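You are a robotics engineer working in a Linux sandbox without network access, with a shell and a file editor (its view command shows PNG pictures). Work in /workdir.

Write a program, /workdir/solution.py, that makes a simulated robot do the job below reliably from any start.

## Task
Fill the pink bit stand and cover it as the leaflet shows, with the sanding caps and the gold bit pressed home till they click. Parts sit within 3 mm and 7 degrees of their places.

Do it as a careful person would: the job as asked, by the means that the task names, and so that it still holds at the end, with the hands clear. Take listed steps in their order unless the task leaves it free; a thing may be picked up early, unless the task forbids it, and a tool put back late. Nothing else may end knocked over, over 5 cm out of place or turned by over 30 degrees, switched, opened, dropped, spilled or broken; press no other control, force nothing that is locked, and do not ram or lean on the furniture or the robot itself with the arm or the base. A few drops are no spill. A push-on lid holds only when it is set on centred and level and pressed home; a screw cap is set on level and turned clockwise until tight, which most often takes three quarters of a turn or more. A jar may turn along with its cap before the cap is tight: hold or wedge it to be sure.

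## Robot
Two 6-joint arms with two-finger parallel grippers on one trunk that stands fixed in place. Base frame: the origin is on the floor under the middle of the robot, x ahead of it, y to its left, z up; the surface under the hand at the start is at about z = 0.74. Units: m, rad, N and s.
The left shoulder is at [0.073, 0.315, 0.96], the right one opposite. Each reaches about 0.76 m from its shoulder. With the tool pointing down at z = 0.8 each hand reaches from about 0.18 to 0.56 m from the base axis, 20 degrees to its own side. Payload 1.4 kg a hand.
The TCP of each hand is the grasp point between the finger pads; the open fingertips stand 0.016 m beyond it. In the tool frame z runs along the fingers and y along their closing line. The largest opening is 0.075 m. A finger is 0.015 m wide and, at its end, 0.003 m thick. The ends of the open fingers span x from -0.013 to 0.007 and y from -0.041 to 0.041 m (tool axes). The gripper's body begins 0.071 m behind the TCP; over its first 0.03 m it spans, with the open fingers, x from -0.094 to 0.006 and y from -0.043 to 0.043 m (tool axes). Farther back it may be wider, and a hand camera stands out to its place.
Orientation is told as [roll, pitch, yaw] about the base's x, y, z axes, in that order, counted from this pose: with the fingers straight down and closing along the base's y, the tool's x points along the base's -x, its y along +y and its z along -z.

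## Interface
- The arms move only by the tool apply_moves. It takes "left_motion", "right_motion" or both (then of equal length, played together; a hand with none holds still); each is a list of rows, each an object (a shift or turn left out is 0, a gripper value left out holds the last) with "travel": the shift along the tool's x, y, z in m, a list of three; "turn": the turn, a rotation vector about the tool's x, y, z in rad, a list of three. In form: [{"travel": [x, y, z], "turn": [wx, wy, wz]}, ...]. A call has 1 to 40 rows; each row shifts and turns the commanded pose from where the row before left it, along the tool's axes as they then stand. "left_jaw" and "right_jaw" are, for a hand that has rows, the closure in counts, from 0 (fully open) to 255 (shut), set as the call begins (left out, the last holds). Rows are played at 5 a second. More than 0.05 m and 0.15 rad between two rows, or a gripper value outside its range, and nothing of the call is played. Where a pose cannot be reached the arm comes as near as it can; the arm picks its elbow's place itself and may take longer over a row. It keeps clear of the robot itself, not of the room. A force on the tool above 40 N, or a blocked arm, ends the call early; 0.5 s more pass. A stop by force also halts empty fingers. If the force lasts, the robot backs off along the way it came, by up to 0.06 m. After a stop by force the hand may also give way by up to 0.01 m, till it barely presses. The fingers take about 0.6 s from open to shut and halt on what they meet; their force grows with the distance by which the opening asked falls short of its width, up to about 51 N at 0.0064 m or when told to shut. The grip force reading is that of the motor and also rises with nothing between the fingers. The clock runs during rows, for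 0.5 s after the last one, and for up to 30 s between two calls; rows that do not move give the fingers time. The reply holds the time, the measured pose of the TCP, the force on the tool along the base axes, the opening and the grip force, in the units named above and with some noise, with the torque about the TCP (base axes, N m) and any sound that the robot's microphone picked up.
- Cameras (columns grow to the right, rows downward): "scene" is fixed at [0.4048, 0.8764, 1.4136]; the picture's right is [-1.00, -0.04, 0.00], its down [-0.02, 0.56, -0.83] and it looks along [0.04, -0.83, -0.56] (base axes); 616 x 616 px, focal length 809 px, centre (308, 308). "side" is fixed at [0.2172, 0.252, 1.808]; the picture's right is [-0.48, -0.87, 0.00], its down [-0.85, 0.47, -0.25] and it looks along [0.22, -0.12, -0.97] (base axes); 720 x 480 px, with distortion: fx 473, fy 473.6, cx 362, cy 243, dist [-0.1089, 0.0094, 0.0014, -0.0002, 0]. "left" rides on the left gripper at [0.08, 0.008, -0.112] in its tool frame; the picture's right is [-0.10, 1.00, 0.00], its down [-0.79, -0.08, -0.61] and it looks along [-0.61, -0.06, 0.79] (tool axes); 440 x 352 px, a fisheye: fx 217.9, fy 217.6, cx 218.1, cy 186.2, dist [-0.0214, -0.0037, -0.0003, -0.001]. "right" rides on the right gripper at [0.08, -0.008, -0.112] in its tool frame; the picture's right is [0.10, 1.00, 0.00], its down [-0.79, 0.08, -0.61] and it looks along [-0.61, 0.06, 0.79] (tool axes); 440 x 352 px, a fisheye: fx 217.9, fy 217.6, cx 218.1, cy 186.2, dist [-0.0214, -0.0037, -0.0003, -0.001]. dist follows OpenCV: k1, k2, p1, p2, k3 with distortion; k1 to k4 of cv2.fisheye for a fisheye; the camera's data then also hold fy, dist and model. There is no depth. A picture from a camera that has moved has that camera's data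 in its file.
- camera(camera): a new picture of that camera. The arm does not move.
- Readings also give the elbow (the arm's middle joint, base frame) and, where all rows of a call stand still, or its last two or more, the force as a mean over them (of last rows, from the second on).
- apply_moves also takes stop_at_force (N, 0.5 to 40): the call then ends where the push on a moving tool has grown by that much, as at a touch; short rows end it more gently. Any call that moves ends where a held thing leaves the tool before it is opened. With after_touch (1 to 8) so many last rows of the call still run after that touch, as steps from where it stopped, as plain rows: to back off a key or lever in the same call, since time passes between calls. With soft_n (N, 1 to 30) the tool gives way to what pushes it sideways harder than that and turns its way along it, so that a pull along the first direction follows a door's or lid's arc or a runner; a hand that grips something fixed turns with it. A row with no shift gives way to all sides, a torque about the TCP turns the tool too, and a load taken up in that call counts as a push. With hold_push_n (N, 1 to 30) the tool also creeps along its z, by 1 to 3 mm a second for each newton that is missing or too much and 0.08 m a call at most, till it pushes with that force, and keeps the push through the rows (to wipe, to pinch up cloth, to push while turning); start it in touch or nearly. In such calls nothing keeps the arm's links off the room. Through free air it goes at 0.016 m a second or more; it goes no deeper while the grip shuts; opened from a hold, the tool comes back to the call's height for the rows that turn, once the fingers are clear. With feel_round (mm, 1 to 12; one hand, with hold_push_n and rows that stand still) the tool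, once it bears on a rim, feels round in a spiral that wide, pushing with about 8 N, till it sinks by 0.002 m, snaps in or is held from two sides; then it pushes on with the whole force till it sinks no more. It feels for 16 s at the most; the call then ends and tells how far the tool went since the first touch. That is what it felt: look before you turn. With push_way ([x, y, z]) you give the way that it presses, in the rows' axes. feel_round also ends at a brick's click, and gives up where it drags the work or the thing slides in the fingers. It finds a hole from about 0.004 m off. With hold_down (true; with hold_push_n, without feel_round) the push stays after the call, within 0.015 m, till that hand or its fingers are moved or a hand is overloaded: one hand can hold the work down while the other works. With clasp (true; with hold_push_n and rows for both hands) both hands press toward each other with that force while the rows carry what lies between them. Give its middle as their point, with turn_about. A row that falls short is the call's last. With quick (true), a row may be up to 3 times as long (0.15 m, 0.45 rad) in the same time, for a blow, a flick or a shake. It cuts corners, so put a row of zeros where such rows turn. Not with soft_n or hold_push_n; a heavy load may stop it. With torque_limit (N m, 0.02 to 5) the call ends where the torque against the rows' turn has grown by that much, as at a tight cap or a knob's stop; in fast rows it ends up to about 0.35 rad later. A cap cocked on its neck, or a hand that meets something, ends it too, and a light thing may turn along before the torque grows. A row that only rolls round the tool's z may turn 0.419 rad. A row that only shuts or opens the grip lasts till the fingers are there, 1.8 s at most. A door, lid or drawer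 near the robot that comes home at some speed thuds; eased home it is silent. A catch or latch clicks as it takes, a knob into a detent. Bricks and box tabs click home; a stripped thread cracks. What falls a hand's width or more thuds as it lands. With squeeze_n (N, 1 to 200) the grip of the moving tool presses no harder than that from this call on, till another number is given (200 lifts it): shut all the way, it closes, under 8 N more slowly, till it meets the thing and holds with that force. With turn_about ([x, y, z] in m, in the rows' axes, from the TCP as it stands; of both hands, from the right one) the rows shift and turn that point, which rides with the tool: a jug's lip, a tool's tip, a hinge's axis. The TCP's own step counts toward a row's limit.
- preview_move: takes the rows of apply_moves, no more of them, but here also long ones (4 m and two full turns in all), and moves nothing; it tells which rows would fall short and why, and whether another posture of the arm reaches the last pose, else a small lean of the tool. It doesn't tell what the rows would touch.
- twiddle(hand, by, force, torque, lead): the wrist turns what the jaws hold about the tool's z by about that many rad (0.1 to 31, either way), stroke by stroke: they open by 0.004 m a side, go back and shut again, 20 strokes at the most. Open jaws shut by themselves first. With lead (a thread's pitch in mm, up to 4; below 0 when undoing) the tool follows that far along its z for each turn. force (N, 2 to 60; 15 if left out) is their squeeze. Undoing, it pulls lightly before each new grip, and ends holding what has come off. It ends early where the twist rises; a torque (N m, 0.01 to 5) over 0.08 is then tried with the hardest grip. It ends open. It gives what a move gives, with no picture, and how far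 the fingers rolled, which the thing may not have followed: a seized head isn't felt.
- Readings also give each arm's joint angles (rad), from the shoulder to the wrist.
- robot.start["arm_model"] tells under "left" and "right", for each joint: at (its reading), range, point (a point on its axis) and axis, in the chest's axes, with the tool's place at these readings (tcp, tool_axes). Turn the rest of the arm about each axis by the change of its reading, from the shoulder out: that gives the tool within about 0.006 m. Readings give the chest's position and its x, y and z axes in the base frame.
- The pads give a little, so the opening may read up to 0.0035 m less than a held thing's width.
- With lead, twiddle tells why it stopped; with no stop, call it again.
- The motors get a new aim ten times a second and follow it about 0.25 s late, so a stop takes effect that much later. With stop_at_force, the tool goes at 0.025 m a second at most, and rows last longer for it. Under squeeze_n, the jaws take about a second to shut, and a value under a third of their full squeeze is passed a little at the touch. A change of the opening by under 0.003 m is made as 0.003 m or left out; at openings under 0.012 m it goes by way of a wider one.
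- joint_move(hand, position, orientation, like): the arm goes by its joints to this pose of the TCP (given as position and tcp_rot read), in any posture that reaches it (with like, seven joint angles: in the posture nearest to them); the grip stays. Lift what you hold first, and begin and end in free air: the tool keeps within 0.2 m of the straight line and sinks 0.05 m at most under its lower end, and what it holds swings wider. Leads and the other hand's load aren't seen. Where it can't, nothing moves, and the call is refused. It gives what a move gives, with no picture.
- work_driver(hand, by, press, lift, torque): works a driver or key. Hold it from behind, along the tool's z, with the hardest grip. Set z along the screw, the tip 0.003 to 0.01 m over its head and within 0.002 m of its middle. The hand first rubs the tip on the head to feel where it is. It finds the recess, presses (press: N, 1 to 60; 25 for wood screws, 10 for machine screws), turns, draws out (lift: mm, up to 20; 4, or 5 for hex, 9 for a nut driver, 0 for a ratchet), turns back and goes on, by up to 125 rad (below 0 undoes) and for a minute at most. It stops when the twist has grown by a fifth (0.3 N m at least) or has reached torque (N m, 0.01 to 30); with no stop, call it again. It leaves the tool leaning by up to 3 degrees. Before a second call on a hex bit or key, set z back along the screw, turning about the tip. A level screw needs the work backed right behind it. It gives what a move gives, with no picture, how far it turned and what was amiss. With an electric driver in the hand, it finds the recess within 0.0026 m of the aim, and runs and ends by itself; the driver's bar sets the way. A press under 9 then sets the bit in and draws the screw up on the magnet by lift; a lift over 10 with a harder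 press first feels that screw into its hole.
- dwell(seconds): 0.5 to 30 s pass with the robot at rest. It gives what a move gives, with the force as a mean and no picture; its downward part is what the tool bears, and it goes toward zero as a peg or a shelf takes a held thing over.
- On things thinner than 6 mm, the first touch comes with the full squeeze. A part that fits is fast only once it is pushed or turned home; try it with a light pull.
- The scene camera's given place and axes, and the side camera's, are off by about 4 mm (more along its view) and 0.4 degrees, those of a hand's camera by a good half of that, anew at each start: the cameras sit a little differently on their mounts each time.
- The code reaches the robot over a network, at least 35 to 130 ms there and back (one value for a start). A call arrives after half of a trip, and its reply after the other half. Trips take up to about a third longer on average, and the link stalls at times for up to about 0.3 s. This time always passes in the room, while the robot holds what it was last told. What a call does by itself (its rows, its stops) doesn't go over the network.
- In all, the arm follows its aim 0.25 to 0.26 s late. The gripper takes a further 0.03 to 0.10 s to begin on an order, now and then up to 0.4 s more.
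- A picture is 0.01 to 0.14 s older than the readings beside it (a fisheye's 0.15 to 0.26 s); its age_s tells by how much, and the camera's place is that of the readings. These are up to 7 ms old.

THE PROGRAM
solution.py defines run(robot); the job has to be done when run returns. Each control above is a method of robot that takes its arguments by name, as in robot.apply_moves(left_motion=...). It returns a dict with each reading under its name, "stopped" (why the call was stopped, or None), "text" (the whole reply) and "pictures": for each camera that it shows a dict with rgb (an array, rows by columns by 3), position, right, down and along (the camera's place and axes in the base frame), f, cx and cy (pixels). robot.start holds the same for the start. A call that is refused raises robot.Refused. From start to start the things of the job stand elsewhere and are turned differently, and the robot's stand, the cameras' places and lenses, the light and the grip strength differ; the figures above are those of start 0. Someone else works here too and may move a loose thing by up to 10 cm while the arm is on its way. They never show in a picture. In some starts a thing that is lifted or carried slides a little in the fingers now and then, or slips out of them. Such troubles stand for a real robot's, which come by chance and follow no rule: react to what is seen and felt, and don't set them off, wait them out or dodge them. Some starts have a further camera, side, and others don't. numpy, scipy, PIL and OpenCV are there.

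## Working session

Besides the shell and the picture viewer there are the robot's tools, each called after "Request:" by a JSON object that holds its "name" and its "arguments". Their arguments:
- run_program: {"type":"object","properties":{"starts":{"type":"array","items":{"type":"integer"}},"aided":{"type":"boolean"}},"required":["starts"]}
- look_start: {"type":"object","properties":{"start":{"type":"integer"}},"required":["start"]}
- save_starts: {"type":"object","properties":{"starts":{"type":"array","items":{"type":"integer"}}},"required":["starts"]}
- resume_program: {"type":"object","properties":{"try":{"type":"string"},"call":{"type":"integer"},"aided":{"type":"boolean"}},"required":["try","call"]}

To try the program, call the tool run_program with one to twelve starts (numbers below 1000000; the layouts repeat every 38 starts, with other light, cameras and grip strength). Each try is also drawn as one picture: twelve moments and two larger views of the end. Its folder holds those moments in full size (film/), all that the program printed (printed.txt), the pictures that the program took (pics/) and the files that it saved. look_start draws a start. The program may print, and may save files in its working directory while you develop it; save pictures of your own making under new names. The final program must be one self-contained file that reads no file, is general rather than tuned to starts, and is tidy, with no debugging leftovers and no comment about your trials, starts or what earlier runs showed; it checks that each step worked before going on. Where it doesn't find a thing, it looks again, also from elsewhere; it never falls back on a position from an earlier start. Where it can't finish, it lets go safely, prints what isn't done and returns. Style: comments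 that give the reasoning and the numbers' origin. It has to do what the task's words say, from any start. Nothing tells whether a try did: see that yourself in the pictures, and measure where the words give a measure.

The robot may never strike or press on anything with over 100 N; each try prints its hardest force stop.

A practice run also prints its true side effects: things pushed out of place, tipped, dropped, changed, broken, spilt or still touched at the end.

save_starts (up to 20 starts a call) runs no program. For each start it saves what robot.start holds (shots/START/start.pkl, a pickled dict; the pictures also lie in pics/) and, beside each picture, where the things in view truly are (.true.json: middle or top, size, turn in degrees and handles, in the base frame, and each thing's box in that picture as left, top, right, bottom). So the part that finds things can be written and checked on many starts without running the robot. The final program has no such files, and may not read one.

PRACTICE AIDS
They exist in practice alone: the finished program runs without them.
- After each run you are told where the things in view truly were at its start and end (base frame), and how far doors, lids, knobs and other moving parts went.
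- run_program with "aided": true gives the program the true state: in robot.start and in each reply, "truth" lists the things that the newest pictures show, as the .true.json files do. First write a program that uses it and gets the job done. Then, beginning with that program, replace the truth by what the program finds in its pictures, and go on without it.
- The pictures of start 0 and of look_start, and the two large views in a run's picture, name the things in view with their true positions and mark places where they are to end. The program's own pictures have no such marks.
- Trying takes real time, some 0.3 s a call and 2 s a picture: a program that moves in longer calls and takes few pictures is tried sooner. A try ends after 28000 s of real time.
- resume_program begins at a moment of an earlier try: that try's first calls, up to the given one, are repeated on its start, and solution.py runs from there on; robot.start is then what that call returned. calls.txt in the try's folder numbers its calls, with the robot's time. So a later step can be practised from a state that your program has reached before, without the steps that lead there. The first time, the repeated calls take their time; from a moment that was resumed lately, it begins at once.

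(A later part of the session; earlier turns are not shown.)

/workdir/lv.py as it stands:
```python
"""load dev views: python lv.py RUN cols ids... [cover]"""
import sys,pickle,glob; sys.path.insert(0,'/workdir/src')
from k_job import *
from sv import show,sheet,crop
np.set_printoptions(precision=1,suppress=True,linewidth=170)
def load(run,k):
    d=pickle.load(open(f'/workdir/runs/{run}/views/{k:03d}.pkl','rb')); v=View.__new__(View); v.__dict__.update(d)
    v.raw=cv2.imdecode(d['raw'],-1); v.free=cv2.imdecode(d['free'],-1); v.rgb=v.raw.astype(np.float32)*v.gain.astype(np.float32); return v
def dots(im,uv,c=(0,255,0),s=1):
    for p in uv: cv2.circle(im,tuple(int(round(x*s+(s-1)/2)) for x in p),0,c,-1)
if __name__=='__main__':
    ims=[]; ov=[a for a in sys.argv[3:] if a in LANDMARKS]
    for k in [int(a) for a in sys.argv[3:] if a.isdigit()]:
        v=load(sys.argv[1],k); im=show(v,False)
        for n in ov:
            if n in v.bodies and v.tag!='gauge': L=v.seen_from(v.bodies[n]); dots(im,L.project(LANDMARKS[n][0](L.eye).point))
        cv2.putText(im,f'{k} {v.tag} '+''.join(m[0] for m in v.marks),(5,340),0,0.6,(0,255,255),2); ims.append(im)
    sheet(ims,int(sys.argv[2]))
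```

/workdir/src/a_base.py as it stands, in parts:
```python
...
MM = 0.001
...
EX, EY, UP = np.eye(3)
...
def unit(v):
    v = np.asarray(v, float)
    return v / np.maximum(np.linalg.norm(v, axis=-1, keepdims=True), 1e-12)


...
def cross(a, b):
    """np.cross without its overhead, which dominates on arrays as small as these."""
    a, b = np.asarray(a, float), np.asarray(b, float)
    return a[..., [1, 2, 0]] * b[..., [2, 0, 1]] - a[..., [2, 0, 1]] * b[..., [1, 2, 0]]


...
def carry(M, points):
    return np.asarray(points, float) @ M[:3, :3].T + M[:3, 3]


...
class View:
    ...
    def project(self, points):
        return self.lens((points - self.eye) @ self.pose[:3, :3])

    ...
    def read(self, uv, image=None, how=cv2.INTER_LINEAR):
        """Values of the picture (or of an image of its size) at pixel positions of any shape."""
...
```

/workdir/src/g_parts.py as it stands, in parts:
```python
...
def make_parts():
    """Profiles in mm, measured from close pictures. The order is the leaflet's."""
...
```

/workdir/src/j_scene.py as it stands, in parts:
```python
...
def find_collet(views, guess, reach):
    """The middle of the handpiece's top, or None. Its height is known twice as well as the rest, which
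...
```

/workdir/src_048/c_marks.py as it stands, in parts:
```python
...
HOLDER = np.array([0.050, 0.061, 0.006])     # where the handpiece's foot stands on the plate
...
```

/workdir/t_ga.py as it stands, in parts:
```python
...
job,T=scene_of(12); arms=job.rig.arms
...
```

View /workdir/view/a.png

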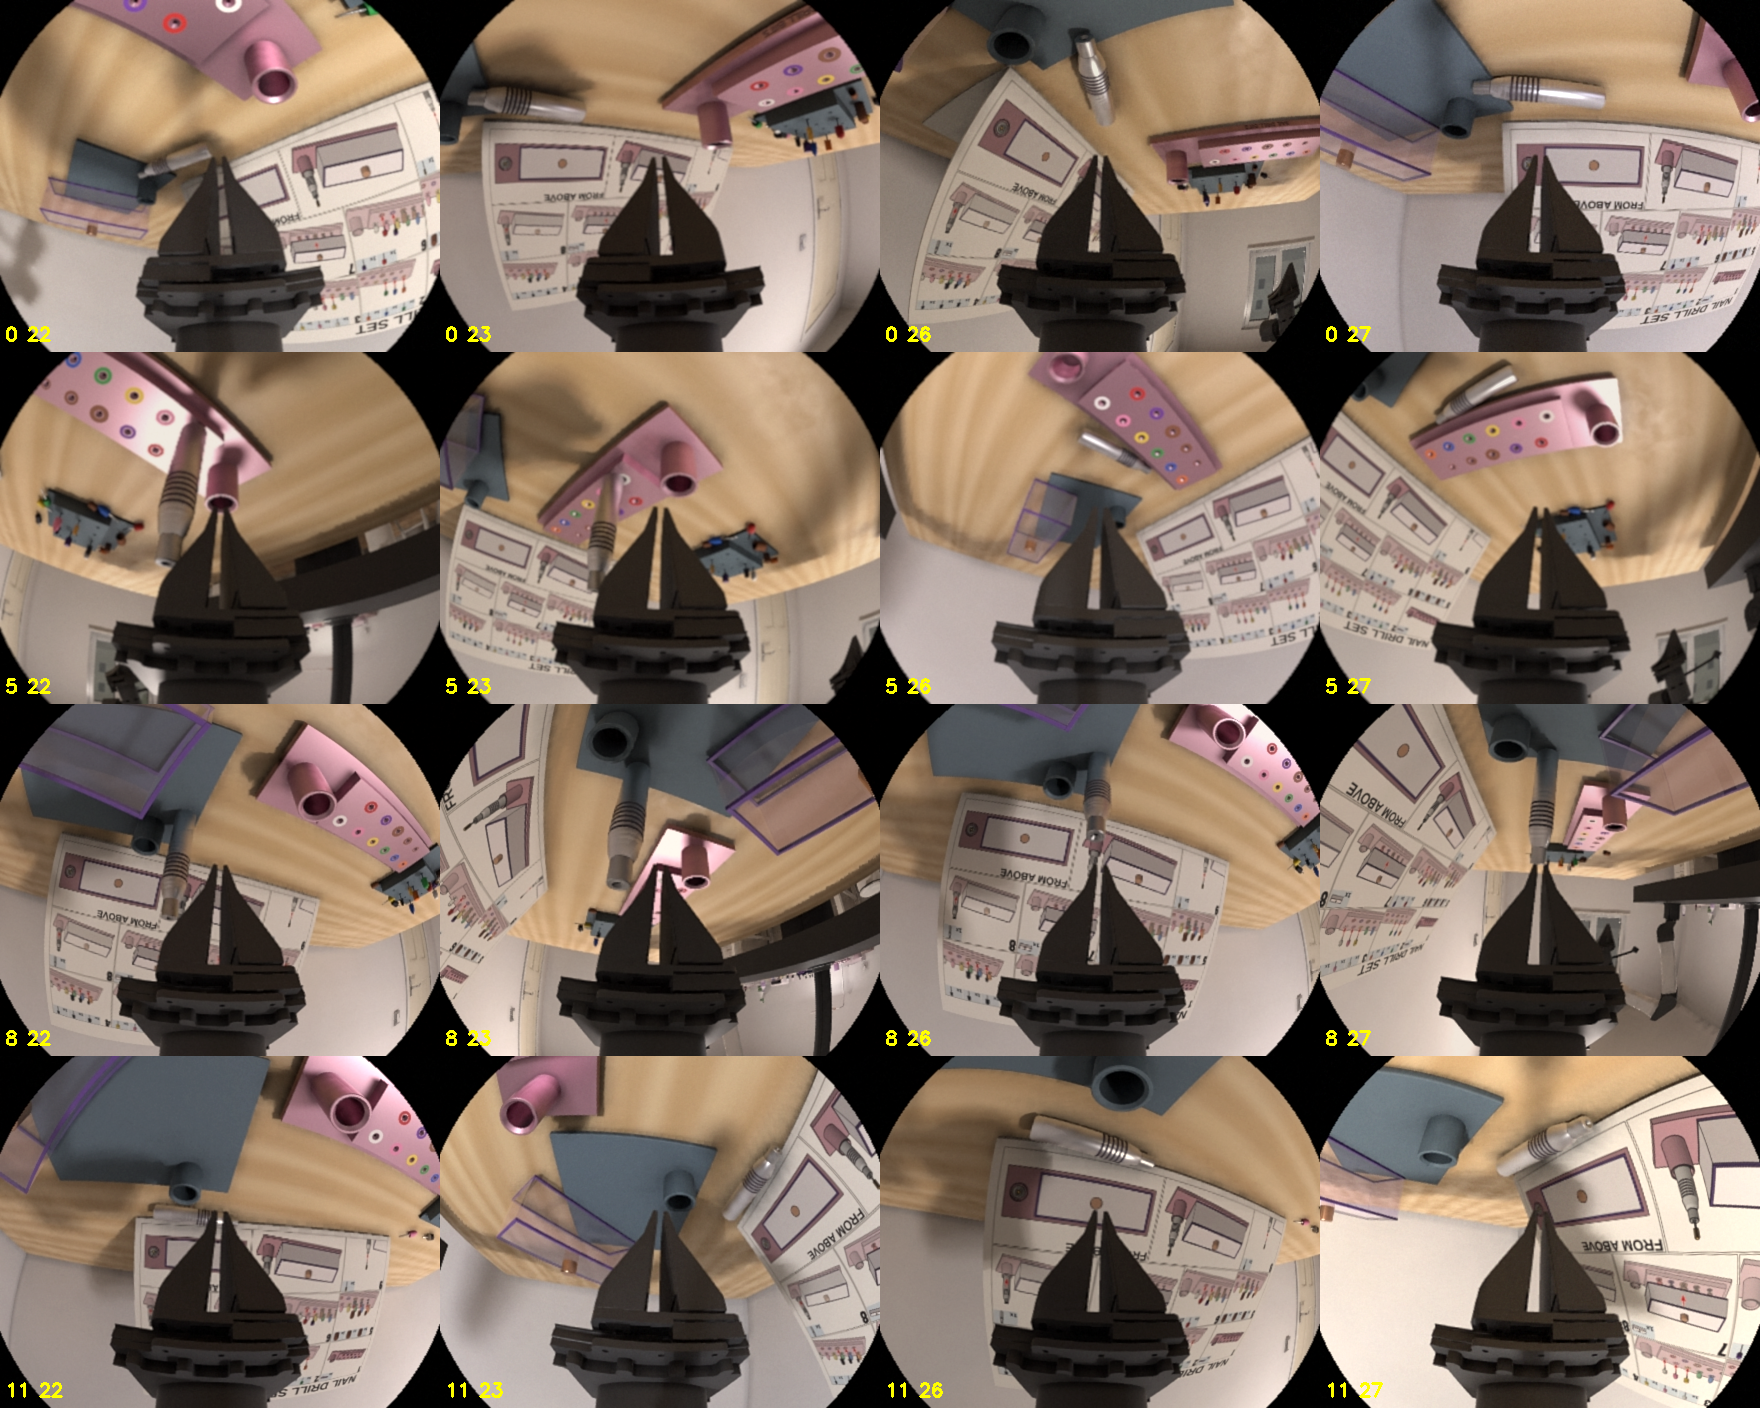

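```bash
cd /workdir && for r in $(ls runs | grep -E "^04[0-8]_"); do f=runs/$r/log.txt; [ -f $f ] || continue; n=$(grep -c "=====" $f); s=$(awk '/=====/{p=$2" "$3} /slipped|left the|leaves/{printf "[%s] ", p}' $f); echo "$r n=$n $s"; done | cut -c1-200
```

```text
041_start0 n=24 [cover 1] [cover 1] 
041_start12 n=74 [green 2] [green 2] [green 4] [green 4] [green 5] [green 5] [green 6] [green 6] [green 7] [green 7] [green 7] [green 8] [green 8] [green 9] [green 9] [gold 4] [gold 4] [gold 8] [gold 
041_start15 n=25 
041_start21 n=34 
041_start7 n=25 
041_start8 n=26 
044_start10 n=25 
044_start12 n=24 [green 2] [green 2] 
044_start13 n=25 
044_start14 n=36 
044_start16 n=24 
044_start17 n=28 
044_start2 n=23 
044_start23 n=29 
044_start28 n=25 [cover 1] [cover 1] 
044_start3 n=29 [orange 1] [orange 1] [orange 2] [orange 2] [orange 2] 
044_start35 n=33 [blue 1] [blue 1] [blue 4] [blue 4] [pink 1] [pink 1] [large cap] [large cap] 
044_start5 n=25 
045_start12 n=28 [green 1] [green 1] 
045_start18 n=26 
045_start19 n=24 [blue 1] [blue 1] 
045_start20 n=24 
045_start21 n=27 
045_start22 n=24 
045_start23 n=26 [medium mandrel] [medium mandrel] 
045_start24 n=34 [large mandrel] [large mandrel] [large mandrel] [large mandrel] 
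045_start25 n=37 
045_start3 n=20 
045_start4 n=23 
045_start6 n=22 
046_start12 n=26 
046_start24 n=32 
046_start25 n=26 
046_start26 n=25 
046_start27 n=24 
046_start29 n=33 
046_start3 n=22 
046_start30 n=25 
046_start31 n=22 
046_start32 n=31 
046_start33 n=23 
046_start34 n=25 
047_start1000 n=28 [green 1] [green 1] [green 2] [green 2] [yellow 1] [yellow 1] [small cap] [small cap] 
047_start1001 n=27 [pink 1] [pink 1] 
047_start1002 n=27 
047_start1003 n=24 
047_start1004 n=25 
047_start1005 n=25 
047_start24 n=26 
047_start25 n=23 
047_start29 n=25 [small cap] [small cap] 
047_start32 n=24 
047_start36 n=26 
047_start37 n=26 
048_start1140 n=28 [orange 1] [orange 1] [orange 1] [orange 1] [orange 2] [orange 2] [orange 3] [orange 3] [orange 4] [orange 4] 
048_start1142 n=21 
048_start1143 n=26 [orange 1] [orange 1] [small cap] [small cap] 
048_start1144 n=23 
048_start1145 n=29 
048_start1146 n=21 
048_start1150 n=31 [purple 1] [purple 1] 
048_start1152 n=30 [green 1] [green 1] [green 2] [green 2] [medium cap] 
048_start1153 n=24 [medium mandrel] [medium mandrel] 
048_start1154 n=37 [small cap] [small cap] 
048_start1160 n=24 
048_start1161 n=29 
```

```bash
cd /workdir && cat src/f_rig.py; cat src/h_plan.py
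```

```text
from e_room import *


# ---------------------------------------------------------------- moving and looking

class Setback(Exception):
    """A step did not work; the job takes stock and tries again."""


def attempt(action, *args):
    """Do something; returns whether it worked."""
    try:
        action(*args)
        return True
    except Setback as setback:
        print("Setback:", setback)
        DEV.log("!!!!! SETBACK", setback)  #DEV
        return False


def persist(action, *args):
    return any(attempt(action, *args) for _ in range(3))


NO_LOAD = np.zeros((0, 4))
# Out at the side, where a hand is in nobody's way.
PARKED = {hand: placed(tool_axes(side * 10 * DEG, 20 * DEG), np.array([0.27, side * 0.45, 0.96]))
          for hand, side in (("left", 1), ("right", -1))}
FIRM, GENTLE = 200, 25             # squeezes in N: no limit, and what a thin cap bears
TRAVEL_ROOM = 0.02                 # the tool cuts corners by about this much at full speed


def hand_clouds(pose, opening):
    """A hand as convex pieces: each finger in two (its flare is hollow), then the boxes."""
    points = hand_points(opening)
    fingers, boxes = points[:-27 * len(HAND_BOXES)], points[-27 * len(HAND_BOXES):]
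    pieces = [fingers[(side * fingers[:, 1] > 0) & part]
              for side in (-1, 1) for part in (fingers[:, 2] > -0.034, fingers[:, 2] < -0.03)]
    return [carry(pose, p) for p in pieces + np.split(boxes, len(HAND_BOXES))]


def ball_cloud(balls):
    corners = unit(np.array(np.meshgrid(*[(-1, 0, 1)] * 3)).reshape(3, -1).T)
    return (balls[:, None, :3] + balls[:, None, 3:] * corners).reshape(-1, 3)


class Rig:
    """Both arms. Poses are true ones, in the world's frame; only the rows go by the motors' readings."""

    def __init__(self, robot):
        self.robot, self.reply = robot, robot.start
        self.tracker = Tracker()
        self.arms = self.tracker.arms
        self.aim = {hand: reading_pose(self.reply, hand) for hand in HANDS}     # what is commanded
        self.q = {hand: self.arms[hand].read_angles(self.aim[hand]) for hand in HANDS}
        self.gain = {hand: np.ones(3) for hand in HANDS}
        self.clicks = 0                    # how many have been heard
        for hand in HANDS:
            self.arms[hand].mount = inverse(self.aim[hand]) @ View(hand, robot.start["pictures"][hand]).told
        self.tracker.apply(0)

    def pose(self, hand):
        return self.arms[hand].pose(self.q[hand])

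    def opening(self, hand):
        return max(round(self.reply[hand + "_opening"], 4), 1e-4)

    def play(self, hand, postures, hold=1, jaw=None, **options):
        """Command the postures, one to a row, and stay at the last one for some more rows."""
        arm = self.arms[hand]
        poses = [arm.read_pose(limited(q, arm.read_angles(self.aim[hand]))) for q in postures]
        poses += (poses or [self.aim[hand]])[-1:] * hold
        if jaw is not None:
            options[hand + "_jaw"] = int(round(255 * (1 - min(jaw / WIDE_OPEN, 1))))
        for first in range(0, len(poses), 40):
            chain = [self.aim[hand]] + poses[first:first + 40]
            steps = [twist(inverse(a) @ b) for a, b in zip(chain, chain[1:])]
            rows = [{"travel": s[:3].tolist(), "turn": s[3:].tolist()} for s in steps]
            try:
                self.reply = self.robot.apply_moves(**{hand + "_motion": rows}, **options)
            except self.robot.Refused as refusal:
                raise Setback(f"a move was refused: {refusal}")
            self.aim[hand] = chain[-1]
            self.clicks += sum(line.startswith("heard") and ("snap" in line or "click" in line)
                               for line in self.reply["text"].splitlines())
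            for h in HANDS:
                q = self.arms[h].read_angles(reading_pose(self.reply, h))
                self.tracker.joints_turned(h, q - self.q[h])
                self.q[h] = q
            trouble = self.reply["stopped"] or ("out of reach" in self.reply["text"] and "out of reach")
            if trouble:                      # the robot then goes on from where it is; a stop holds both arms
                for h in HANDS if self.reply["stopped"] else [hand]:
                    self.aim[h] = reading_pose(self.reply, h)
                if len(postures) or self.reply["stopped"]:
                    raise Setback(f"the {hand} arm stopped: {trouble}")

    def push(self, hand):
        """The upward force on the tool; the joints' friction is in it."""
        return self.reply[hand + "_contact_force"][2]

    def jaws(self, hand, opening, **options):
        self.play(hand, [], hold=3, jaw=opening, **options)

    def shut(self, hand, force, rows=5):
        """Even the jolt of the jaws' touch may stop the call, which is then repeated."""
        persist(lambda: self.play(hand, [], hold=rows, jaw=0, squeeze_n=force))
        DEV.log("  shut", force, self.opening(hand) / MM, self.reply[hand + "_grip_force"], self.reply[hand + "_contact_force"], "t", self.reply["time_s"])  #DEV

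    def grasp(self, hand, force):
        """Shut the jaws and return how wide they stay. They first close slowly, which gives the soft arm
        time to centre itself on the thing. On a thin one they may leave out the small step from there
        to the full squeeze of some 50 N, and then need a run-up."""
        self.shut(hand, 6, rows=9)
        self.shut(hand, force)
        if not self.empty(hand) and self.reply[hand + "_grip_force"] < min(force, 50) / 2:
            self.jaws(hand, self.opening(hand) + 4 * MM)
            self.shut(hand, force)
        return self.opening(hand)

    def empty(self, hand):
        """Shut jaws read 0.1 mm. They may also stop 1 mm short, as wide as on a shank, but without force."""
        return self.opening(hand) < (0.5 * MM if self.reply[hand + "_grip_force"] > 2 else 2 * MM)

    def follow(self, hand, path, pace=0.04, **options):
        """Play a finely drawn path, slowly at both ends. What the command is ahead of the arm (its
        sag and friction) is kept, so that the tool does not jump at the start."""
        arm = self.arms[hand]
        path = path + arm.read_angles(self.aim[hand]) - self.q[hand]
        poses = arm.read_pose(path)
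        # A row may hold 0.05 m and 0.15 rad, so a radian counts as a third of a metre.
        way = np.cumsum([0] + [max(d, a / 3) for d, a in map(gap, poses, poses[1:])])
        marks = [0]
        while marks[-1] < way[-1] or len(marks) < 2:
            marks.append(marks[-1] + min(pace, 0.01 + 0.8 * marks[-1], 0.005 + 0.6 * (way[-1] - marks[-1])))
        self.play(hand, np.stack([np.interp(marks[1:], way, joint) for joint in path.T], 1), **options)

    def straight(self, hand, start, goal):
        """Postures along the straight line between two poses."""
        d, a = gap(start, goal)
        steps = np.linspace(0, 1, int(max(d / 0.01, a / 0.05)) + 2)
        return self.arms[hand].angles(np.array([blend(start, goal, t) for t in steps]))

    def move(self, hand, step, pace=0.02, **options):
        """Shift the tool in a straight line. It keeps the orientation that the soft wrist gives it."""
        path = self.straight(hand, self.pose(hand), shifted(self.pose(hand), step))
        if leeway(path).min() < min(leeway(path[0]), 0.02) - 0.02:
            raise Setback("a straight move is out of reach")
        self.follow(hand, path, pace, **options)

    def bring(self, hand, origin, goal, pace=0.02):
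        """Take a point of the tool straight to a place."""
        self.move(hand, goal - carry(self.pose(hand), origin), pace)

    def rise(self, hand, height):
        """Go straight up, as far as the arm can."""
        path = self.straight(hand, self.pose(hand), shifted(self.pose(hand), UP * height))
        free = leeway(path) > min(leeway(path[0]), 0.04) - 0.02
        self.follow(hand, path[:np.cumprod(free).sum()], 0.02)

    def ease(self, hand, aim):
        """Take the command back to where it was before a push. It may be 0.1 m ahead of the soft arm then,
        and the tool would drag on what it presses if it set off any other way."""
        d, a = gap(self.aim[hand], aim)
        ends = self.arms[hand].read_angles(np.array([self.aim[hand], aim]))
        self.play(hand, np.linspace(*ends, int(max(d / 0.008, a / 0.04)) + 2)[1:])

    def settle(self, hand, origin, goal, within=0.7 * MM, tries=4):
        """Correct until a point of the tool is at the goal; returns what is still missing. Friction
        leaves some 0.6 mm at random after each move, so a full correction would only chase that."""
        for left in range(tries, -1, -1):
            miss = goal - carry(self.pose(hand), origin)
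            if norm(miss) < within or not left:
                return miss
            step = 0.8 * miss * min(1, 0.012 / norm(miss))
            self.play(hand, [self.arms[hand].read_angles(shifted(self.aim[hand], step))], hold=0)

    def align(self, hand, goal, origin):
        """Go to a pose nearby, correcting the tool's turn as well as the place of a point of it."""
        for _ in range(4):
            self.follow(hand, self.straight(hand, self.pose(hand), goal), 0.015, hold=0)
            if gap(self.pose(hand), goal)[1] < 0.25 * DEG:
                break
        self.settle(hand, origin, carry(goal, origin), 0.5 * MM)

    def room_for(self, hand, postures, room, opening, load=NO_LOAD):
        """Least distance of the hand and its load (balls in the tool's frame) from anything."""
        poses = self.arms[hand].pose(postures)
        other = arm_balls(self.arms[OTHER[hand]], self.q[OTHER[hand]])
        least = [room.clearance(poses, opening), height_of_hand(poses, opening),
                 ball_gap(arm_balls(self.arms[hand], postures), other)]
        if len(load):
            centres = carry_all(poses, load[:, :3])
            least.append((np.minimum(room.distance(centres), centres[..., 2] - TABLE) - load[:, 3]).min(1))
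        return np.min(least, 0)

    def travel(self, hand, goal, room, load=NO_LOAD, jaw=None):
        """Go to a pose by the joints: directly if that is clear, else over the top or by the side."""
        arm, ends = self.arms[hand], (self.pose(hand), goal)
        opening = round(max(self.opening(hand), jaw or 0), 3)
        DEV.aim(self, hand)  #DEV
        routes = []
        for via in ([], [arm.angles(PARKED[hand])]):
            for lift in (0, 0.03, 0.06, 0.1, 0.15):
                lines = (self.straight(hand, M, shifted(M, UP * np.clip(0.98 - M[2, 3], 0, lift))) for M in ends)
                # Where the wrist can bend no further the tool swings out, and still gains height.
                up, down = (limited(line, line[0]) for line in lines)
                corners = [up[-1], *via, down[-1]]
                legs = [np.linspace(a, b, int(np.abs(b - a).max() / 0.04) + 2) for a, b in zip(corners, corners[1:])]
                path = np.concatenate([up, *legs, down[::-1]])
                clear = self.room_for(hand, path, room, opening, load)
                way = np.r_[0, np.cumsum(norm(np.diff(arm.pose(path)[:, :3, 3], axis=0)))]
                wanted = np.minimum(np.minimum(clear[0] + way / 4, clear[-1] + (way[-1] - way) / 4), TRAVEL_ROOM)
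                wanted[:len(up) - 1], wanted[len(path) - len(down) + 1:] = wanted[0], wanted[-1]
                routes.append(((clear - wanted).min() - 0.02 * len(via), path))
                if (clear - wanted).min() > -2 * MM:
                    return self.follow(hand, path, jaw=jaw, hold=2)
        short, path = max(routes, key=lambda route: route[0])
        if short < -0.8 * TRAVEL_ROOM:
            raise Setback("no clear way for the " + hand + " hand")
        self.follow(hand, path, pace=0.02, jaw=jaw, hold=2)

    def viewpoints(self, hand, target, room, distances):
        """Clear poses from which a hand's camera sees a point above its fingers: (poses, sight lines)."""
        arm = self.arms[hand]
        azimuth, tilt, distance = (a.ravel() for a in np.meshgrid(
            bearing(hand, target) + np.arange(-120, 121, 15) * DEG, np.arange(-35, 61, 12) * DEG, distances))
        # The nearer the point, the higher in the picture it has to be for the fingers to pass over it.
        rise = np.interp(distance, (0.13, 0.2), (36 * DEG, 22 * DEG))
        sight = np.stack([0 * rise, -np.sin(rise), np.cos(rise)], 1) * distance[:, None] @ arm.true_mount[:3, :3].T
        turns = tool_axes(azimuth, tilt)
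        sight = np.einsum("nij,nj->ni", turns[:, :3, :3], sight)
        poses = placed(turns, target - sight, arm.true_mount[:3, 3])
        q = arm.angles(poses)
        # With the elbow nearly straight, the joints' friction reads as a force that can stop a move.
        good = (leeway(q) > 0.12) & (q[:, 2] > LOW_LIMIT[2] + 0.33) & (poses[:, 0, 3] > 0.2)
        good[good] = self.room_for(hand, q[good], room, round(self.opening(hand), 3)) > 0.022
        return poses[good], sight[good]

    def picture(self, hand):
        """A picture of a hand's camera, less its own fingers."""
        view = View(hand, self.robot.camera(camera=hand)["pictures"][hand])
        if self.opening(hand) > WIDE_OPEN - MM:
            self.tracker.see_fingers(view, hand, self.q[hand])
        view.pose = self.tracker.camera(hand, self.q[hand])
        view = view.without(hand_clouds(self.pose(hand), self.opening(hand))[:6], 1)
        self.gain[hand] = view.balance(self.gain[hand])
        return view

    def look(self, hand, marks, covers=()):
        """Take a picture and learn from the landmarks in it. covers are clouds of things that hide them."""
        view, other = self.picture(hand), OTHER[hand]
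        links = arm_balls(self.arms[other], self.q[other])[:6]
        view = view.without(hand_clouds(self.pose(other), self.opening(other)) + [ball_cloud(links)], 4)
        bare = view.without(covers, 2)
        marks = sorted(marks, key=lambda name: -self.tracker.prominence(bare, name))
        view.marks = [name for name in marks if self.tracker.follow(bare, hand, self.q[hand], name)]
        view.pose = self.tracker.camera(hand, self.q[hand])
        return view
from g_parts import *


# ---------------------------------------------------------------- planning a grasp
# Each way to do a step gets a risk, a rough chance of trouble, and the least risky is taken.
# A bit that lies flat can be carried straight to its hole only if it happens to point the right
# way: the hand has to lean back by 35 degrees to take it and forward by 55 to stand it up. Any other
# is first laid out on the bare end of the table, pointing that way.

SPINS = np.arange(0, 360, 10) * DEG
SLANTS = np.arange(-35, 66, 5) * DEG       # those at which a hand can hold a part upright
THUMB = np.array([0.0018, 0, TIP])         # the middle of the shut fingertips
PINCH = np.array([0, 0, 0.012])            # the point of the tool that has to be exact in a grasp
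LET_GO = 6 * MM                            # the jaws open by this much to release a part


class Plan:
    """A hand at a pose, open by so much, round a part of that width whose frame in the tool's is held."""

    def __init__(self, risk=np.inf, hand=None, pose=None, opening=None, held=None, width=None):
        self.risk, self.hand, self.pose, self.opening, self.held, self.width = risk, hand, pose, opening, held, width
        self.wedged, self.pin = False, None        # for a wedged bit, how the other hand holds the tray


def held_frames(slant, skew, height, x, depth):
    """Frames of a part in the tool's. slant is the angle from the fingers' direction to its foot, toward
    the camera, and skew its angle to the pads; the point at that height of its axis is at (x, 0, depth)."""
    M = spin(1, slant + np.pi) @ spin(0, skew)
    M[..., :3, 3] = np.stack(np.broadcast_arrays(x, 0, depth), -1) - np.asarray(height)[..., None] * M[..., :3, 2]
    return M


def slant_of(held):
    return np.arctan2(-held[..., 0, 2], -held[..., 2, 2])


def nearness(clearance):
    """Risk of passing a thing this closely, when place and motion are each good to a millimetre."""
    return np.where(clearance > 0, 0.25 * np.exp(-np.maximum(clearance, 0) / (1.4 * MM)), 0.25 - clearance / (12 * MM))


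def pose_risks(arm, poses, opening, fixed, loose, lifts=(0,)):
    """Risk of having a hand in each pose, and at some heights over it, among things that give way
    and things that do not. What cannot be done at all has a risk over 1, which grows with the fault."""
    opening = np.broadcast_to(opening, len(poses))
    height = height_of_hand(poses, opening)
    risk = 0.15 * nearness(height) + np.maximum(-height, 0) / (3 * MM) + 8 * np.maximum(poses[:, 2, 2] + 0.42, 0)
    hopeful = risk < 3
    risk[~hopeful] += 2
    at = np.flatnonzero(hopeful)
    raised = np.repeat(poses[None, at], len(lifts), 0)
    raised[..., 2, 3] += np.array(lifts)[:, None]
    free = leeway(arm.angles(raised[::max(len(lifts) - 1, 1)], 1)).min(0)
    risk[at] += 0.04 * np.exp(-np.maximum(free, 0) / 0.15) + 10 * np.clip(0.07 - free, 0, 0.2)
    at, raised = at[free > -0.1], raised[:, free > -0.1]
    hard, soft = (room.clearance(raised.reshape(-1, 4, 4), np.tile(opening[at], len(lifts)), 0.008)
                  .reshape(len(lifts), -1).min(0) for room in (fixed, loose))
    risk[at] += 0.7 * nearness(hard) + np.maximum(-hard, 0) / (4 * MM) + nearness(soft)
    return risk


def way_down(part):
    """Heights over a grasp or a goal at which the hand is checked; from the last it is clear of the part."""
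    return np.array([0, 0.15, 0.35, 0.65, 1]) * max(0.034, 0.65 * part.length)


def grip_risks(part, slant, skew, height, x, depth):
    """How surely the pads close on a part: (risk, its frame once they have squared it, its width)."""
    by_ends = np.abs(skew) > 55 * DEG
    held = held_frames(slant, np.sign(skew) * by_ends * np.pi / 2, height, x, depth)
    inside = within_pad(carry_all(held, part.heights[:, None] * UP))
    # The pads may meet what lies up to 1.5 mm outside them, and can count on what is as far inside.
    radius = np.where(inside > -1.5 * MM, part.radii, 0).max(1)
    inside = np.where(part.radii > radius[:, None] - 0.4 * MM, inside, -0.01)
    length, deepest = np.clip(inside / (1.5 * MM), 0, 1).sum(1), inside.max(1)
    balls = part.balls(np.eye(4))
    fouled = (balls[:, 3] - finger_distance(carry_all(held, balls[:, :3]), 2 * radius[:, None] + MM)).max(1)
    by_sides = (0.2 * np.exp(-length / 3) + np.maximum(fouled, 0) / (4 * MM) + 0.03 * (radius < 2 * MM)
                + 0.22 * skew ** 2)
    ends = within_pad(carry_all(held_frames(slant, skew, height, x, depth), np.outer([0, part.length], UP))).min(1)
    deepest = np.where(by_ends, ends, deepest)
    risk = np.where(by_ends, (0.04 if part.is_cap else 0.14) + 0.3 * (np.abs(skew) - np.pi / 2) ** 2, by_sides)
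    risk += 0.35 * np.exp(-np.maximum(deepest, 0) / (1.3 * MM)) + np.maximum(-deepest, 0) / (3 * MM)
    held[by_ends, 1, 3] = -held[by_ends, 1, 2] * part.length / 2
    return risk, held, np.where(by_ends, part.length, 2 * radius)


def goal_plan(arm, goal, held, width, fixed, loose, lifts):
    """Poses and risks, for every turn about its axis, of bringing a part in some holds to its goal."""
    poses = goal @ spin(2, SPINS) @ inverse_all(held)[..., None, :, :]
    fixed, loose = fixed.near(goal[:3, 3], 0.3), loose.near(goal[:3, 3], 0.3)
    risks = pose_risks(arm, poses.reshape(-1, 4, 4), width + LET_GO, fixed, loose, lifts)
    return poses, risks.reshape(poses.shape[:-2])


def goal_risks(arm, part, goal, fixed, loose):
    """What each slant risks at the goal. The more a hand leans, the more it slips sideways as it pushes."""
    held = held_frames(SLANTS, 0 * SLANTS, part.waist + 0 * SLANTS, 0, 0.011)
    risks = goal_plan(arm, goal, held, 2 * part.radius, fixed, loose, way_down(part)[::4])[1]
    return risks.min(1) + 0.04 * SLANTS ** 2


def laying_rise(slant):
    """The least angle at which a part held at this slant can be let go over the table."""
    middle = np.where(slant > 0, 100 * DEG, -80 * DEG)
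    return np.maximum(np.abs(slant - middle) - 45 * DEG, 0)


def breed(risks_of, genes, low, high, scale):
    """The least risky genes within bounds: the best of each round have children that differ from them
    by less and less."""
    for k, size in enumerate(np.geomspace(1, 0.1, 9)):
        risks = risks_of(genes)
        order = np.argsort(risks)[:max(40 - 6 * k, 5)]
        shape = (170, len(scale))
        changes = size * scale * RANDOM.normal(size=shape) * (RANDOM.random(shape) < 0.6)
        genes = np.r_[genes[order], np.clip(np.resize(genes[order], shape) + changes, low, high)]
    return risks[order[0]], genes[:1]


def hopeful(arm, poses, most=600):
    """Most poses drawn at random are plainly out of the question; these are the numbers of the best."""
    keep = np.flatnonzero((poses[:, 2, 2] < -0.42) & (height_of_hand(poses, 0.02) > -5 * MM))
    return keep[np.argsort(-np.minimum(leeway(arm.angles(poses[keep], 1)), 0.07), kind="stable")[:most]]


def best_grasp(arm, hand, part, onward, fixed, loose, tried, firm):
    """The least risky way for a hand to take a part. onward gives what each slant risks at the goal;
    with None the part is only to be laid down elsewhere. tried are poses that failed. For a firm pull
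    the pads have to reach past the head's lower end, as it creeps out of them a little."""
    M = part.frame()
    fixed, loose = fixed.near(part.centre, 0.22), loose.near(part.centre, 0.22)
    neighbours = loose.balls[norm(loose.balls[:, None] - part.balls()).min(1) > 0]

    def poses_of(genes):
        return M @ spin(2, genes[:, 5]) @ inverse_all(held_frames(*genes[:, :5].T))

    def risks_of(genes):
        slant, skew, poses = genes[:, 0], genes[:, 1], poses_of(genes)
        risk, held, width = grip_risks(part, *genes[:, :5].T)
        opening = np.minimum(width + genes[:, 6], WIDE_OPEN)
        risk += pose_risks(arm, poses, opening, fixed, loose, way_down(part))
        others = carry_all(inverse_all(poses), neighbours[:, :3])            # would they be pinched along with it?
        caught = np.minimum(within_pad(others) + neighbours[:, 3], opening[:, None] / 2 - np.abs(others[..., 1]))
        risk += 0.3 * np.clip(caught.max(1, initial=-1) / (2 * MM) + 0.3, 0, 1)
        if onward is None:
            risk += 0.12 * laying_rise(slant_of(held)) * (np.abs(skew) < 55 * DEG)
        else:                              # its foot has to stand out, and the head must not swing
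            risk += np.interp(slant, SLANTS, onward) + (width < 3 * MM)
            risk += 0.1 * np.clip(1 + within_pad(held[:, :3, 3]) / (4 * MM), 0, 3)
        if firm:
            head = carry_all(held, np.outer(part.profile[0, 0] + np.array([1, 8]) * MM, UP))
            risk += 40 * np.maximum(4 * MM - within_pad(head).min(1), 0) + 0.1 * slant ** 2 + np.abs(skew)
        for pose in tried:
            risk += 0.1 * np.exp(-np.abs(poses - pose)[:, :3].reshape(len(poses), -1).sum(1) / 0.8)
        return risk

    # Genes: slant, skew, height, x, depth, turn about the part's axis, and what the jaws open beyond it.
    low = np.array([-4, -np.pi / 2, 2 * MM, -6 * MM, 3 * MM, -4, 4 * MM])
    high = np.array([4, np.pi / 2, part.length - 2 * MM, 5 * MM, 15.5 * MM, 4, 24 * MM])
    if onward is not None:
        low[:3] = SLANTS[0], 0, max(part.profile[0, 0] + 2 * MM, part.waist - 10 * MM)
        high[:3] = SLANTS[-1], 0, min(high[2], part.waist + 10 * MM)
    genes = RANDOM.uniform(low, high, (5000, 7))
    genes[:, 3:5] = RANDOM.uniform((-1 * MM, 10 * MM), (3 * MM, 14 * MM), (len(genes), 2))
    if onward is None:
        genes[::3, 1] *= 0.2
        genes[1::3, 1:3] = np.c_[np.sign(genes[1::3, 1]) * np.pi / 2, 0 * genes[1::3, 1] + part.length / 2]
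    genes = genes[hopeful(arm, poses_of(genes))]
    if not len(genes):
        return Plan()
    risk, best = breed(risks_of, genes, low, high, np.array([0.2, 0.2, 3 * MM, 1.5 * MM, 1.5 * MM, 0.2, 4 * MM]))
    _, held, width = grip_risks(part, *best[:, :5].T)
    return Plan(risk, hand, poses_of(best)[0], min(width[0] + best[0, 6], WIDE_OPEN), held[0], width[0])


def best_pin(arm, hand, tray, part, fixed, loose):
    """How shut fingertips can hold the tray down and leave the other hand room to pull at a part."""
    base, block = TRAY_BOXES
    bit = carry(inverse(tray), part.centre)[:2]
    puller = np.c_[part.centre - HAND_BALLS[:3, 2:3] * UP, HAND_BALLS[:3, 3]]

    def poses_of(genes):
        x, y, azimuth, tilt, roll = genes.T
        poses = placed(tool_axes(azimuth, tilt) @ spin(2, roll), carry(tray, np.c_[x, y, 0 * x]), THUMB)
        floor = np.where(x > block.low[0] + 10 * MM, TRAY_TOP, base.high[2])          # the block or the ledge
        poses[:, 2, 3] += floor + 4 * MM - (carry_all(poses, SHUT_HAND[:12])[..., 2].min(1) - TABLE)
        return poses

    def risks_of(genes):
        poses, edges = poses_of(genes), np.array([base.low[:2], base.high[:2]])
        # The tray would tip about the edge from which the fingertips have the worst lever against the pull.
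        lever = ((genes[:, None, :2] - edges) / (bit - edges)).min((1, 2))
        q = arm.angles(poses, 1)
        crowded = np.maximum(0.012 - ball_gap(arm_balls(arm, q), puller), 0)
        return (pose_risks(arm, poses, 0, fixed, loose, (0, 0.008, 0.02, 0.04)) + 0.6 * (1 - lever) ** 2
                + 0.05 * genes[:, 3] ** 2 + 12 * crowded + 0.4 * np.maximum(0.3 - leeway(q), 0))

    # Genes: x and y on the tray, azimuth, tilt, and the roll about the fingers.
    ahead = bearing(hand, part.centre)
    low = np.r_[base.low[:2] + 10 * MM, ahead - 1.2, 0, -2]
    high = np.r_[block.high[:2] - 10 * MM, ahead + 1.2, 62 * DEG, 2]
    genes = RANDOM.uniform(low, high, (6000, 5))
    genes = genes[hopeful(arm, poses_of(genes))]
    if not len(genes):
        return Plan()
    risk, best = breed(risks_of, genes, low, high, np.array([8 * MM, 8 * MM, 0.15, 0.08, 0.2]))
    return Plan(risk, hand, poses_of(best)[0], 0)


def lying_frames(part, places, headings, rise):
    """Frames of a part with its middle over the places, rising by an angle, just clear of the table."""
    turns = spin(2, headings) @ spin(1, np.pi / 2 - rise)
    middles = places + UP * (0.8 * MM - (part.skin @ turns[0, 2, :3]).min())
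    return placed(np.tile(turns, (len(places), 1, 1)), np.repeat(middles, len(turns), 0), UP * part.middle)


def best_lay(arms, grasp, part, onward, fixed, loose, marks):
    """Where to lay a held part so that a hand can take it leaning back: (plan, the part's frame).
    onward gives, by hand, what that risks at the goal."""
    side = 1 if grasp.hand == "left" else -1
    places = grid([0.27, 0.31, 0.35], side * np.arange(-0.1, 0.46, 0.05), TABLE).reshape(-1, 3)
    headings = np.arange(0, 360, 20) * DEG
    flat = lying_frames(part, places, headings, 0)
    leaning = flat @ inverse(held_frames(55 * DEG, 0, part.waist, 0, 0.0135))
    later = np.min([risk + pose_risks(arms[hand], leaning, 0.025, fixed, loose) for hand, risk in onward.items()], 0)
    # It should lie well apart from all else, so that it is easy to see and may roll a little.
    beads = carry_all(flat, part.balls(np.eye(4))[:, :3])
    apart = np.minimum(fixed.distance(beads), loose.distance(beads)).min(1)
    later = np.minimum(later, 1) + 0.3 * np.exp(-apart / 0.025)
    # But far from the landmarks, a camera's place is known only to some 5 mm.
    later += 0.8 * np.maximum(norm(flat[:, None, :3, 3] - marks).min(1) - 0.25, 0)
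    order = np.argsort(later + 0.03 * RANDOM.random(len(later)))[:100]
    best, opening = (Plan(), None), min(grasp.width + LET_GO, WIDE_OPEN)
    for rise in np.array([0, 25, -25, 50, -50]) * DEG:           # let go at an angle, it falls over by itself
        if 0.12 * abs(rise) + later[order].min() < best[0].risk:
            frames = lying_frames(part, places, headings, rise)[order]
            poses = (frames[:, None] @ spin(2, SPINS) @ inverse(grasp.held)).reshape(-1, 4, 4)
            drop = np.maximum(1.5 * MM - height_of_hand(poses, opening), 0)
            poses[:, 2, 3] += drop
            risks = pose_risks(arms[grasp.hand], poses, opening, fixed, loose) + drop / (80 * MM) + 0.12 * abs(rise)
            risks += np.repeat(later[order], len(SPINS))
            risks += 2 * np.maximum(np.abs(poses[:, 2, 1]) - 0.5, 0)         # it would rest on the lower finger
            i = risks.argmin()
            if risks[i] < best[0].risk:
                best = Plan(risks[i], grasp.hand, poses[i], opening, grasp.held, grasp.width), frames[i // len(SPINS)]
    return best
```

```bash
cd /workdir && sed -n 1,200p runs/049_start0/log.txt | cut -c1-150 | tail -32; cat > hr.py <<'E'
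from lv import *
import j_scene,re
class D:
    def log(s,*a): pass
j_scene.DEV=D()
rows=[]
for s in (0,3,5,8,11,14,17,20,23,26):
    run=f'049_start{s}'; L=open(f'runs/{run}/log.txt').read().splitlines()
    i=next(i for i,l in enumerate(L) if l.startswith('collet')); ids=[int(re.search(r'v(\d+)',l).group(1)) for l in L[:i] if '[v' in l][-3:]
    V=[load(run,k) for k in ids]; top=find_collet(V,carry(V[-1].bodies['plate'],HOLDER+UP*0.106),0.009)
    for v in V:
        t=unit((v.eye-top)*(1,1,0)); sd=cross(UP,t); h=np.arange(20,110,0.25)*MM; a=np.radians(np.arange(-80,81,4))
        r=np.interp(h,*make_parts()['handpiece'].profile.T)
        P=top-UP*0.106+h[None,:,None]*UP+r[None,:,None]*(np.cos(a)[:,None,None]*t+np.sin(a)[:,None,None]*sd)
        rows.append(v.read(v.project(P),how=cv2.INTER_CUBIC))
im=np.concatenate(rows[:18]).clip(0,255).astype(np.uint8); im=cv2.resize(im,None,fx=3,fy=1)
cv2.imwrite('view/a.png',im[...,::-1])
m=np.log(np.mean([r[12:29].mean((0,2)) for r in rows],0)+20); print(np.c_[h[100:260:2]*1000,m[100:260:2]*100].round(1).T.tolist())
E
OMP_NUM_THREADS=1 python hr.py
```

```text
  fit medium cap m0.60 [424, 275, 755] [0.0, 0.0, 1.0] err [-0.3 -0.  -0.1] tilt 0
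  fit large cap m0.56 [424, 235, 757] [0.0, 0.0, 1.0] 
  fit small mandrel m0.55 [524, 219, 779] [0.0, 0.0, 1.0] err [-0.2 -0.1 -0.2] tilt 0
  fit medium mandrel m0.57 [395, 252, 745] [0.63, -0.77, -0.0] err [ 0.4  0.  -1.3] tilt 94
  fit large mandrel m0.57 [576, 267, 747] [0.96, 0.22, -0.17] err [-0.9 -0.2 -0.5] tilt 100
  fit gold m0.48 [493, 187, 778] [0.0, 0.0, 1.0] 
  [v17 look r ps call 43]
  [v18 look r sp call 45]
  [v19 look r p call 47]
collet 3 0.36 [-0.4 -0.4 -0.6]
options [(np.float64(0.03), 'handpiece', True)]
take handpiece right risk 0.03 slant 45 w 19.4 open 41 z [0.7, 0.1, -0.71] foot [44.3  0.  49.1] h [55.2]
  [v20 look r  call 49]
miss [ 0.4 -0.5 -0.1] push 2.0
  [v21 down r  call 54]
  shut 6 19.4 5.8 [-0.3, 0.3, -0.5] t 129.9
  shut 200 18.8 50.8 [-0.5, 0.4, 1.2] t 131.5
width 18.8 planned 19.4
goal risk 0.0 slant 45
LET FALL 14 23 [574.4  -8.6 897.7]
  shut 200 0.1 39.3 [2.6, 0.8, -0.4] t 140.3
!!!!! SETBACK let fall
LAST [564.6  30.8 750. ]
  [v22 look l s call 64]
  [v23 look l st call 66]
  [v24 look l s call 68]
  [v25 look l s call 70]
TRUE [572.7 -78.4 751. ] [-0.4 -0.9  0. ] {'name': 'drill handpiece', 'centre': [0.57, -0.073, 0.751], 'size': [0.02, 0.02, 0.106], 'yaw': 157.0, 'til
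  [v26 look r sp call 74]
  [v27 look r pc call 76]
  [v28 look r pcs call 78]
  [v29 look r pcts call 80]
[[45.0, 45.5, 46.0, 46.5, 47.0, 47.5, 48.0, 48.5, 49.0, 49.5, 50.0, 50.5, 51.0, 51.5, 52.0, 52.5, 53.0, 53.5, 54.0, 54.5, 55.0, 55.5, 56.0, 56.5, 57.0, 57.5, 58.0, 58.5, 59.0, 59.5, 60.0, 60.5, 61.0, 61.5, 62.0, 62.5, 63.0, 63.5, 64.0, 64.5, 65.0, 65.5, 66.0, 66.5, 67.0, 67.5, 68.0, 68.5, 69.0, 69.5, 70.0, 70.5, 71.0, 71.5, 72.0, 72.5, 73.0, 73.5, 74.0, 74.5, 75.0, 75.5, 76.0, 76.5, 77.0, 77.5, 78.0, 78.5, 79.0, 79.5, 80.0, 80.5, 81.0, 81.5, 82.0, 82.5, 83.0, 83.5, 84.0, 84.5], [432.9, 433.3, 433.7, 434.0, 434.2, 434.3, 434.4, 434.6, 435.0, 435.5, 436.0, 436.5, 436.8, 436.7, 436.1, 434.9, 432.9, 430.3, 427.4, 425.1, 424.2, 424.9, 426.7, 428.4, 429.1, 428.2, 426.3, 424.6, 424.2, 425.4, 427.6, 429.6, 430.3, 429.3, 427.5, 426.0, 426.1, 428.2, 431.4, 434.1, 435.0, 433.7, 431.2, 429.0, 428.9, 431.3, 435.2, 438.5, 439.4, 437.7, 434.2, 431.1, 430.9, 434.2, 439.4, 443.7, 445.2, 443.0, 438.7, 435.0, 435.1, 439.7, 447.0, 455.9, 461.6, 463.9, 464.7, 465.3, 466.5, 468.1, 469.4, 470.3, 470.8, 471.4, 472.3, 473.3, 473.9, 474.0, 473.8, 473.6]]
```

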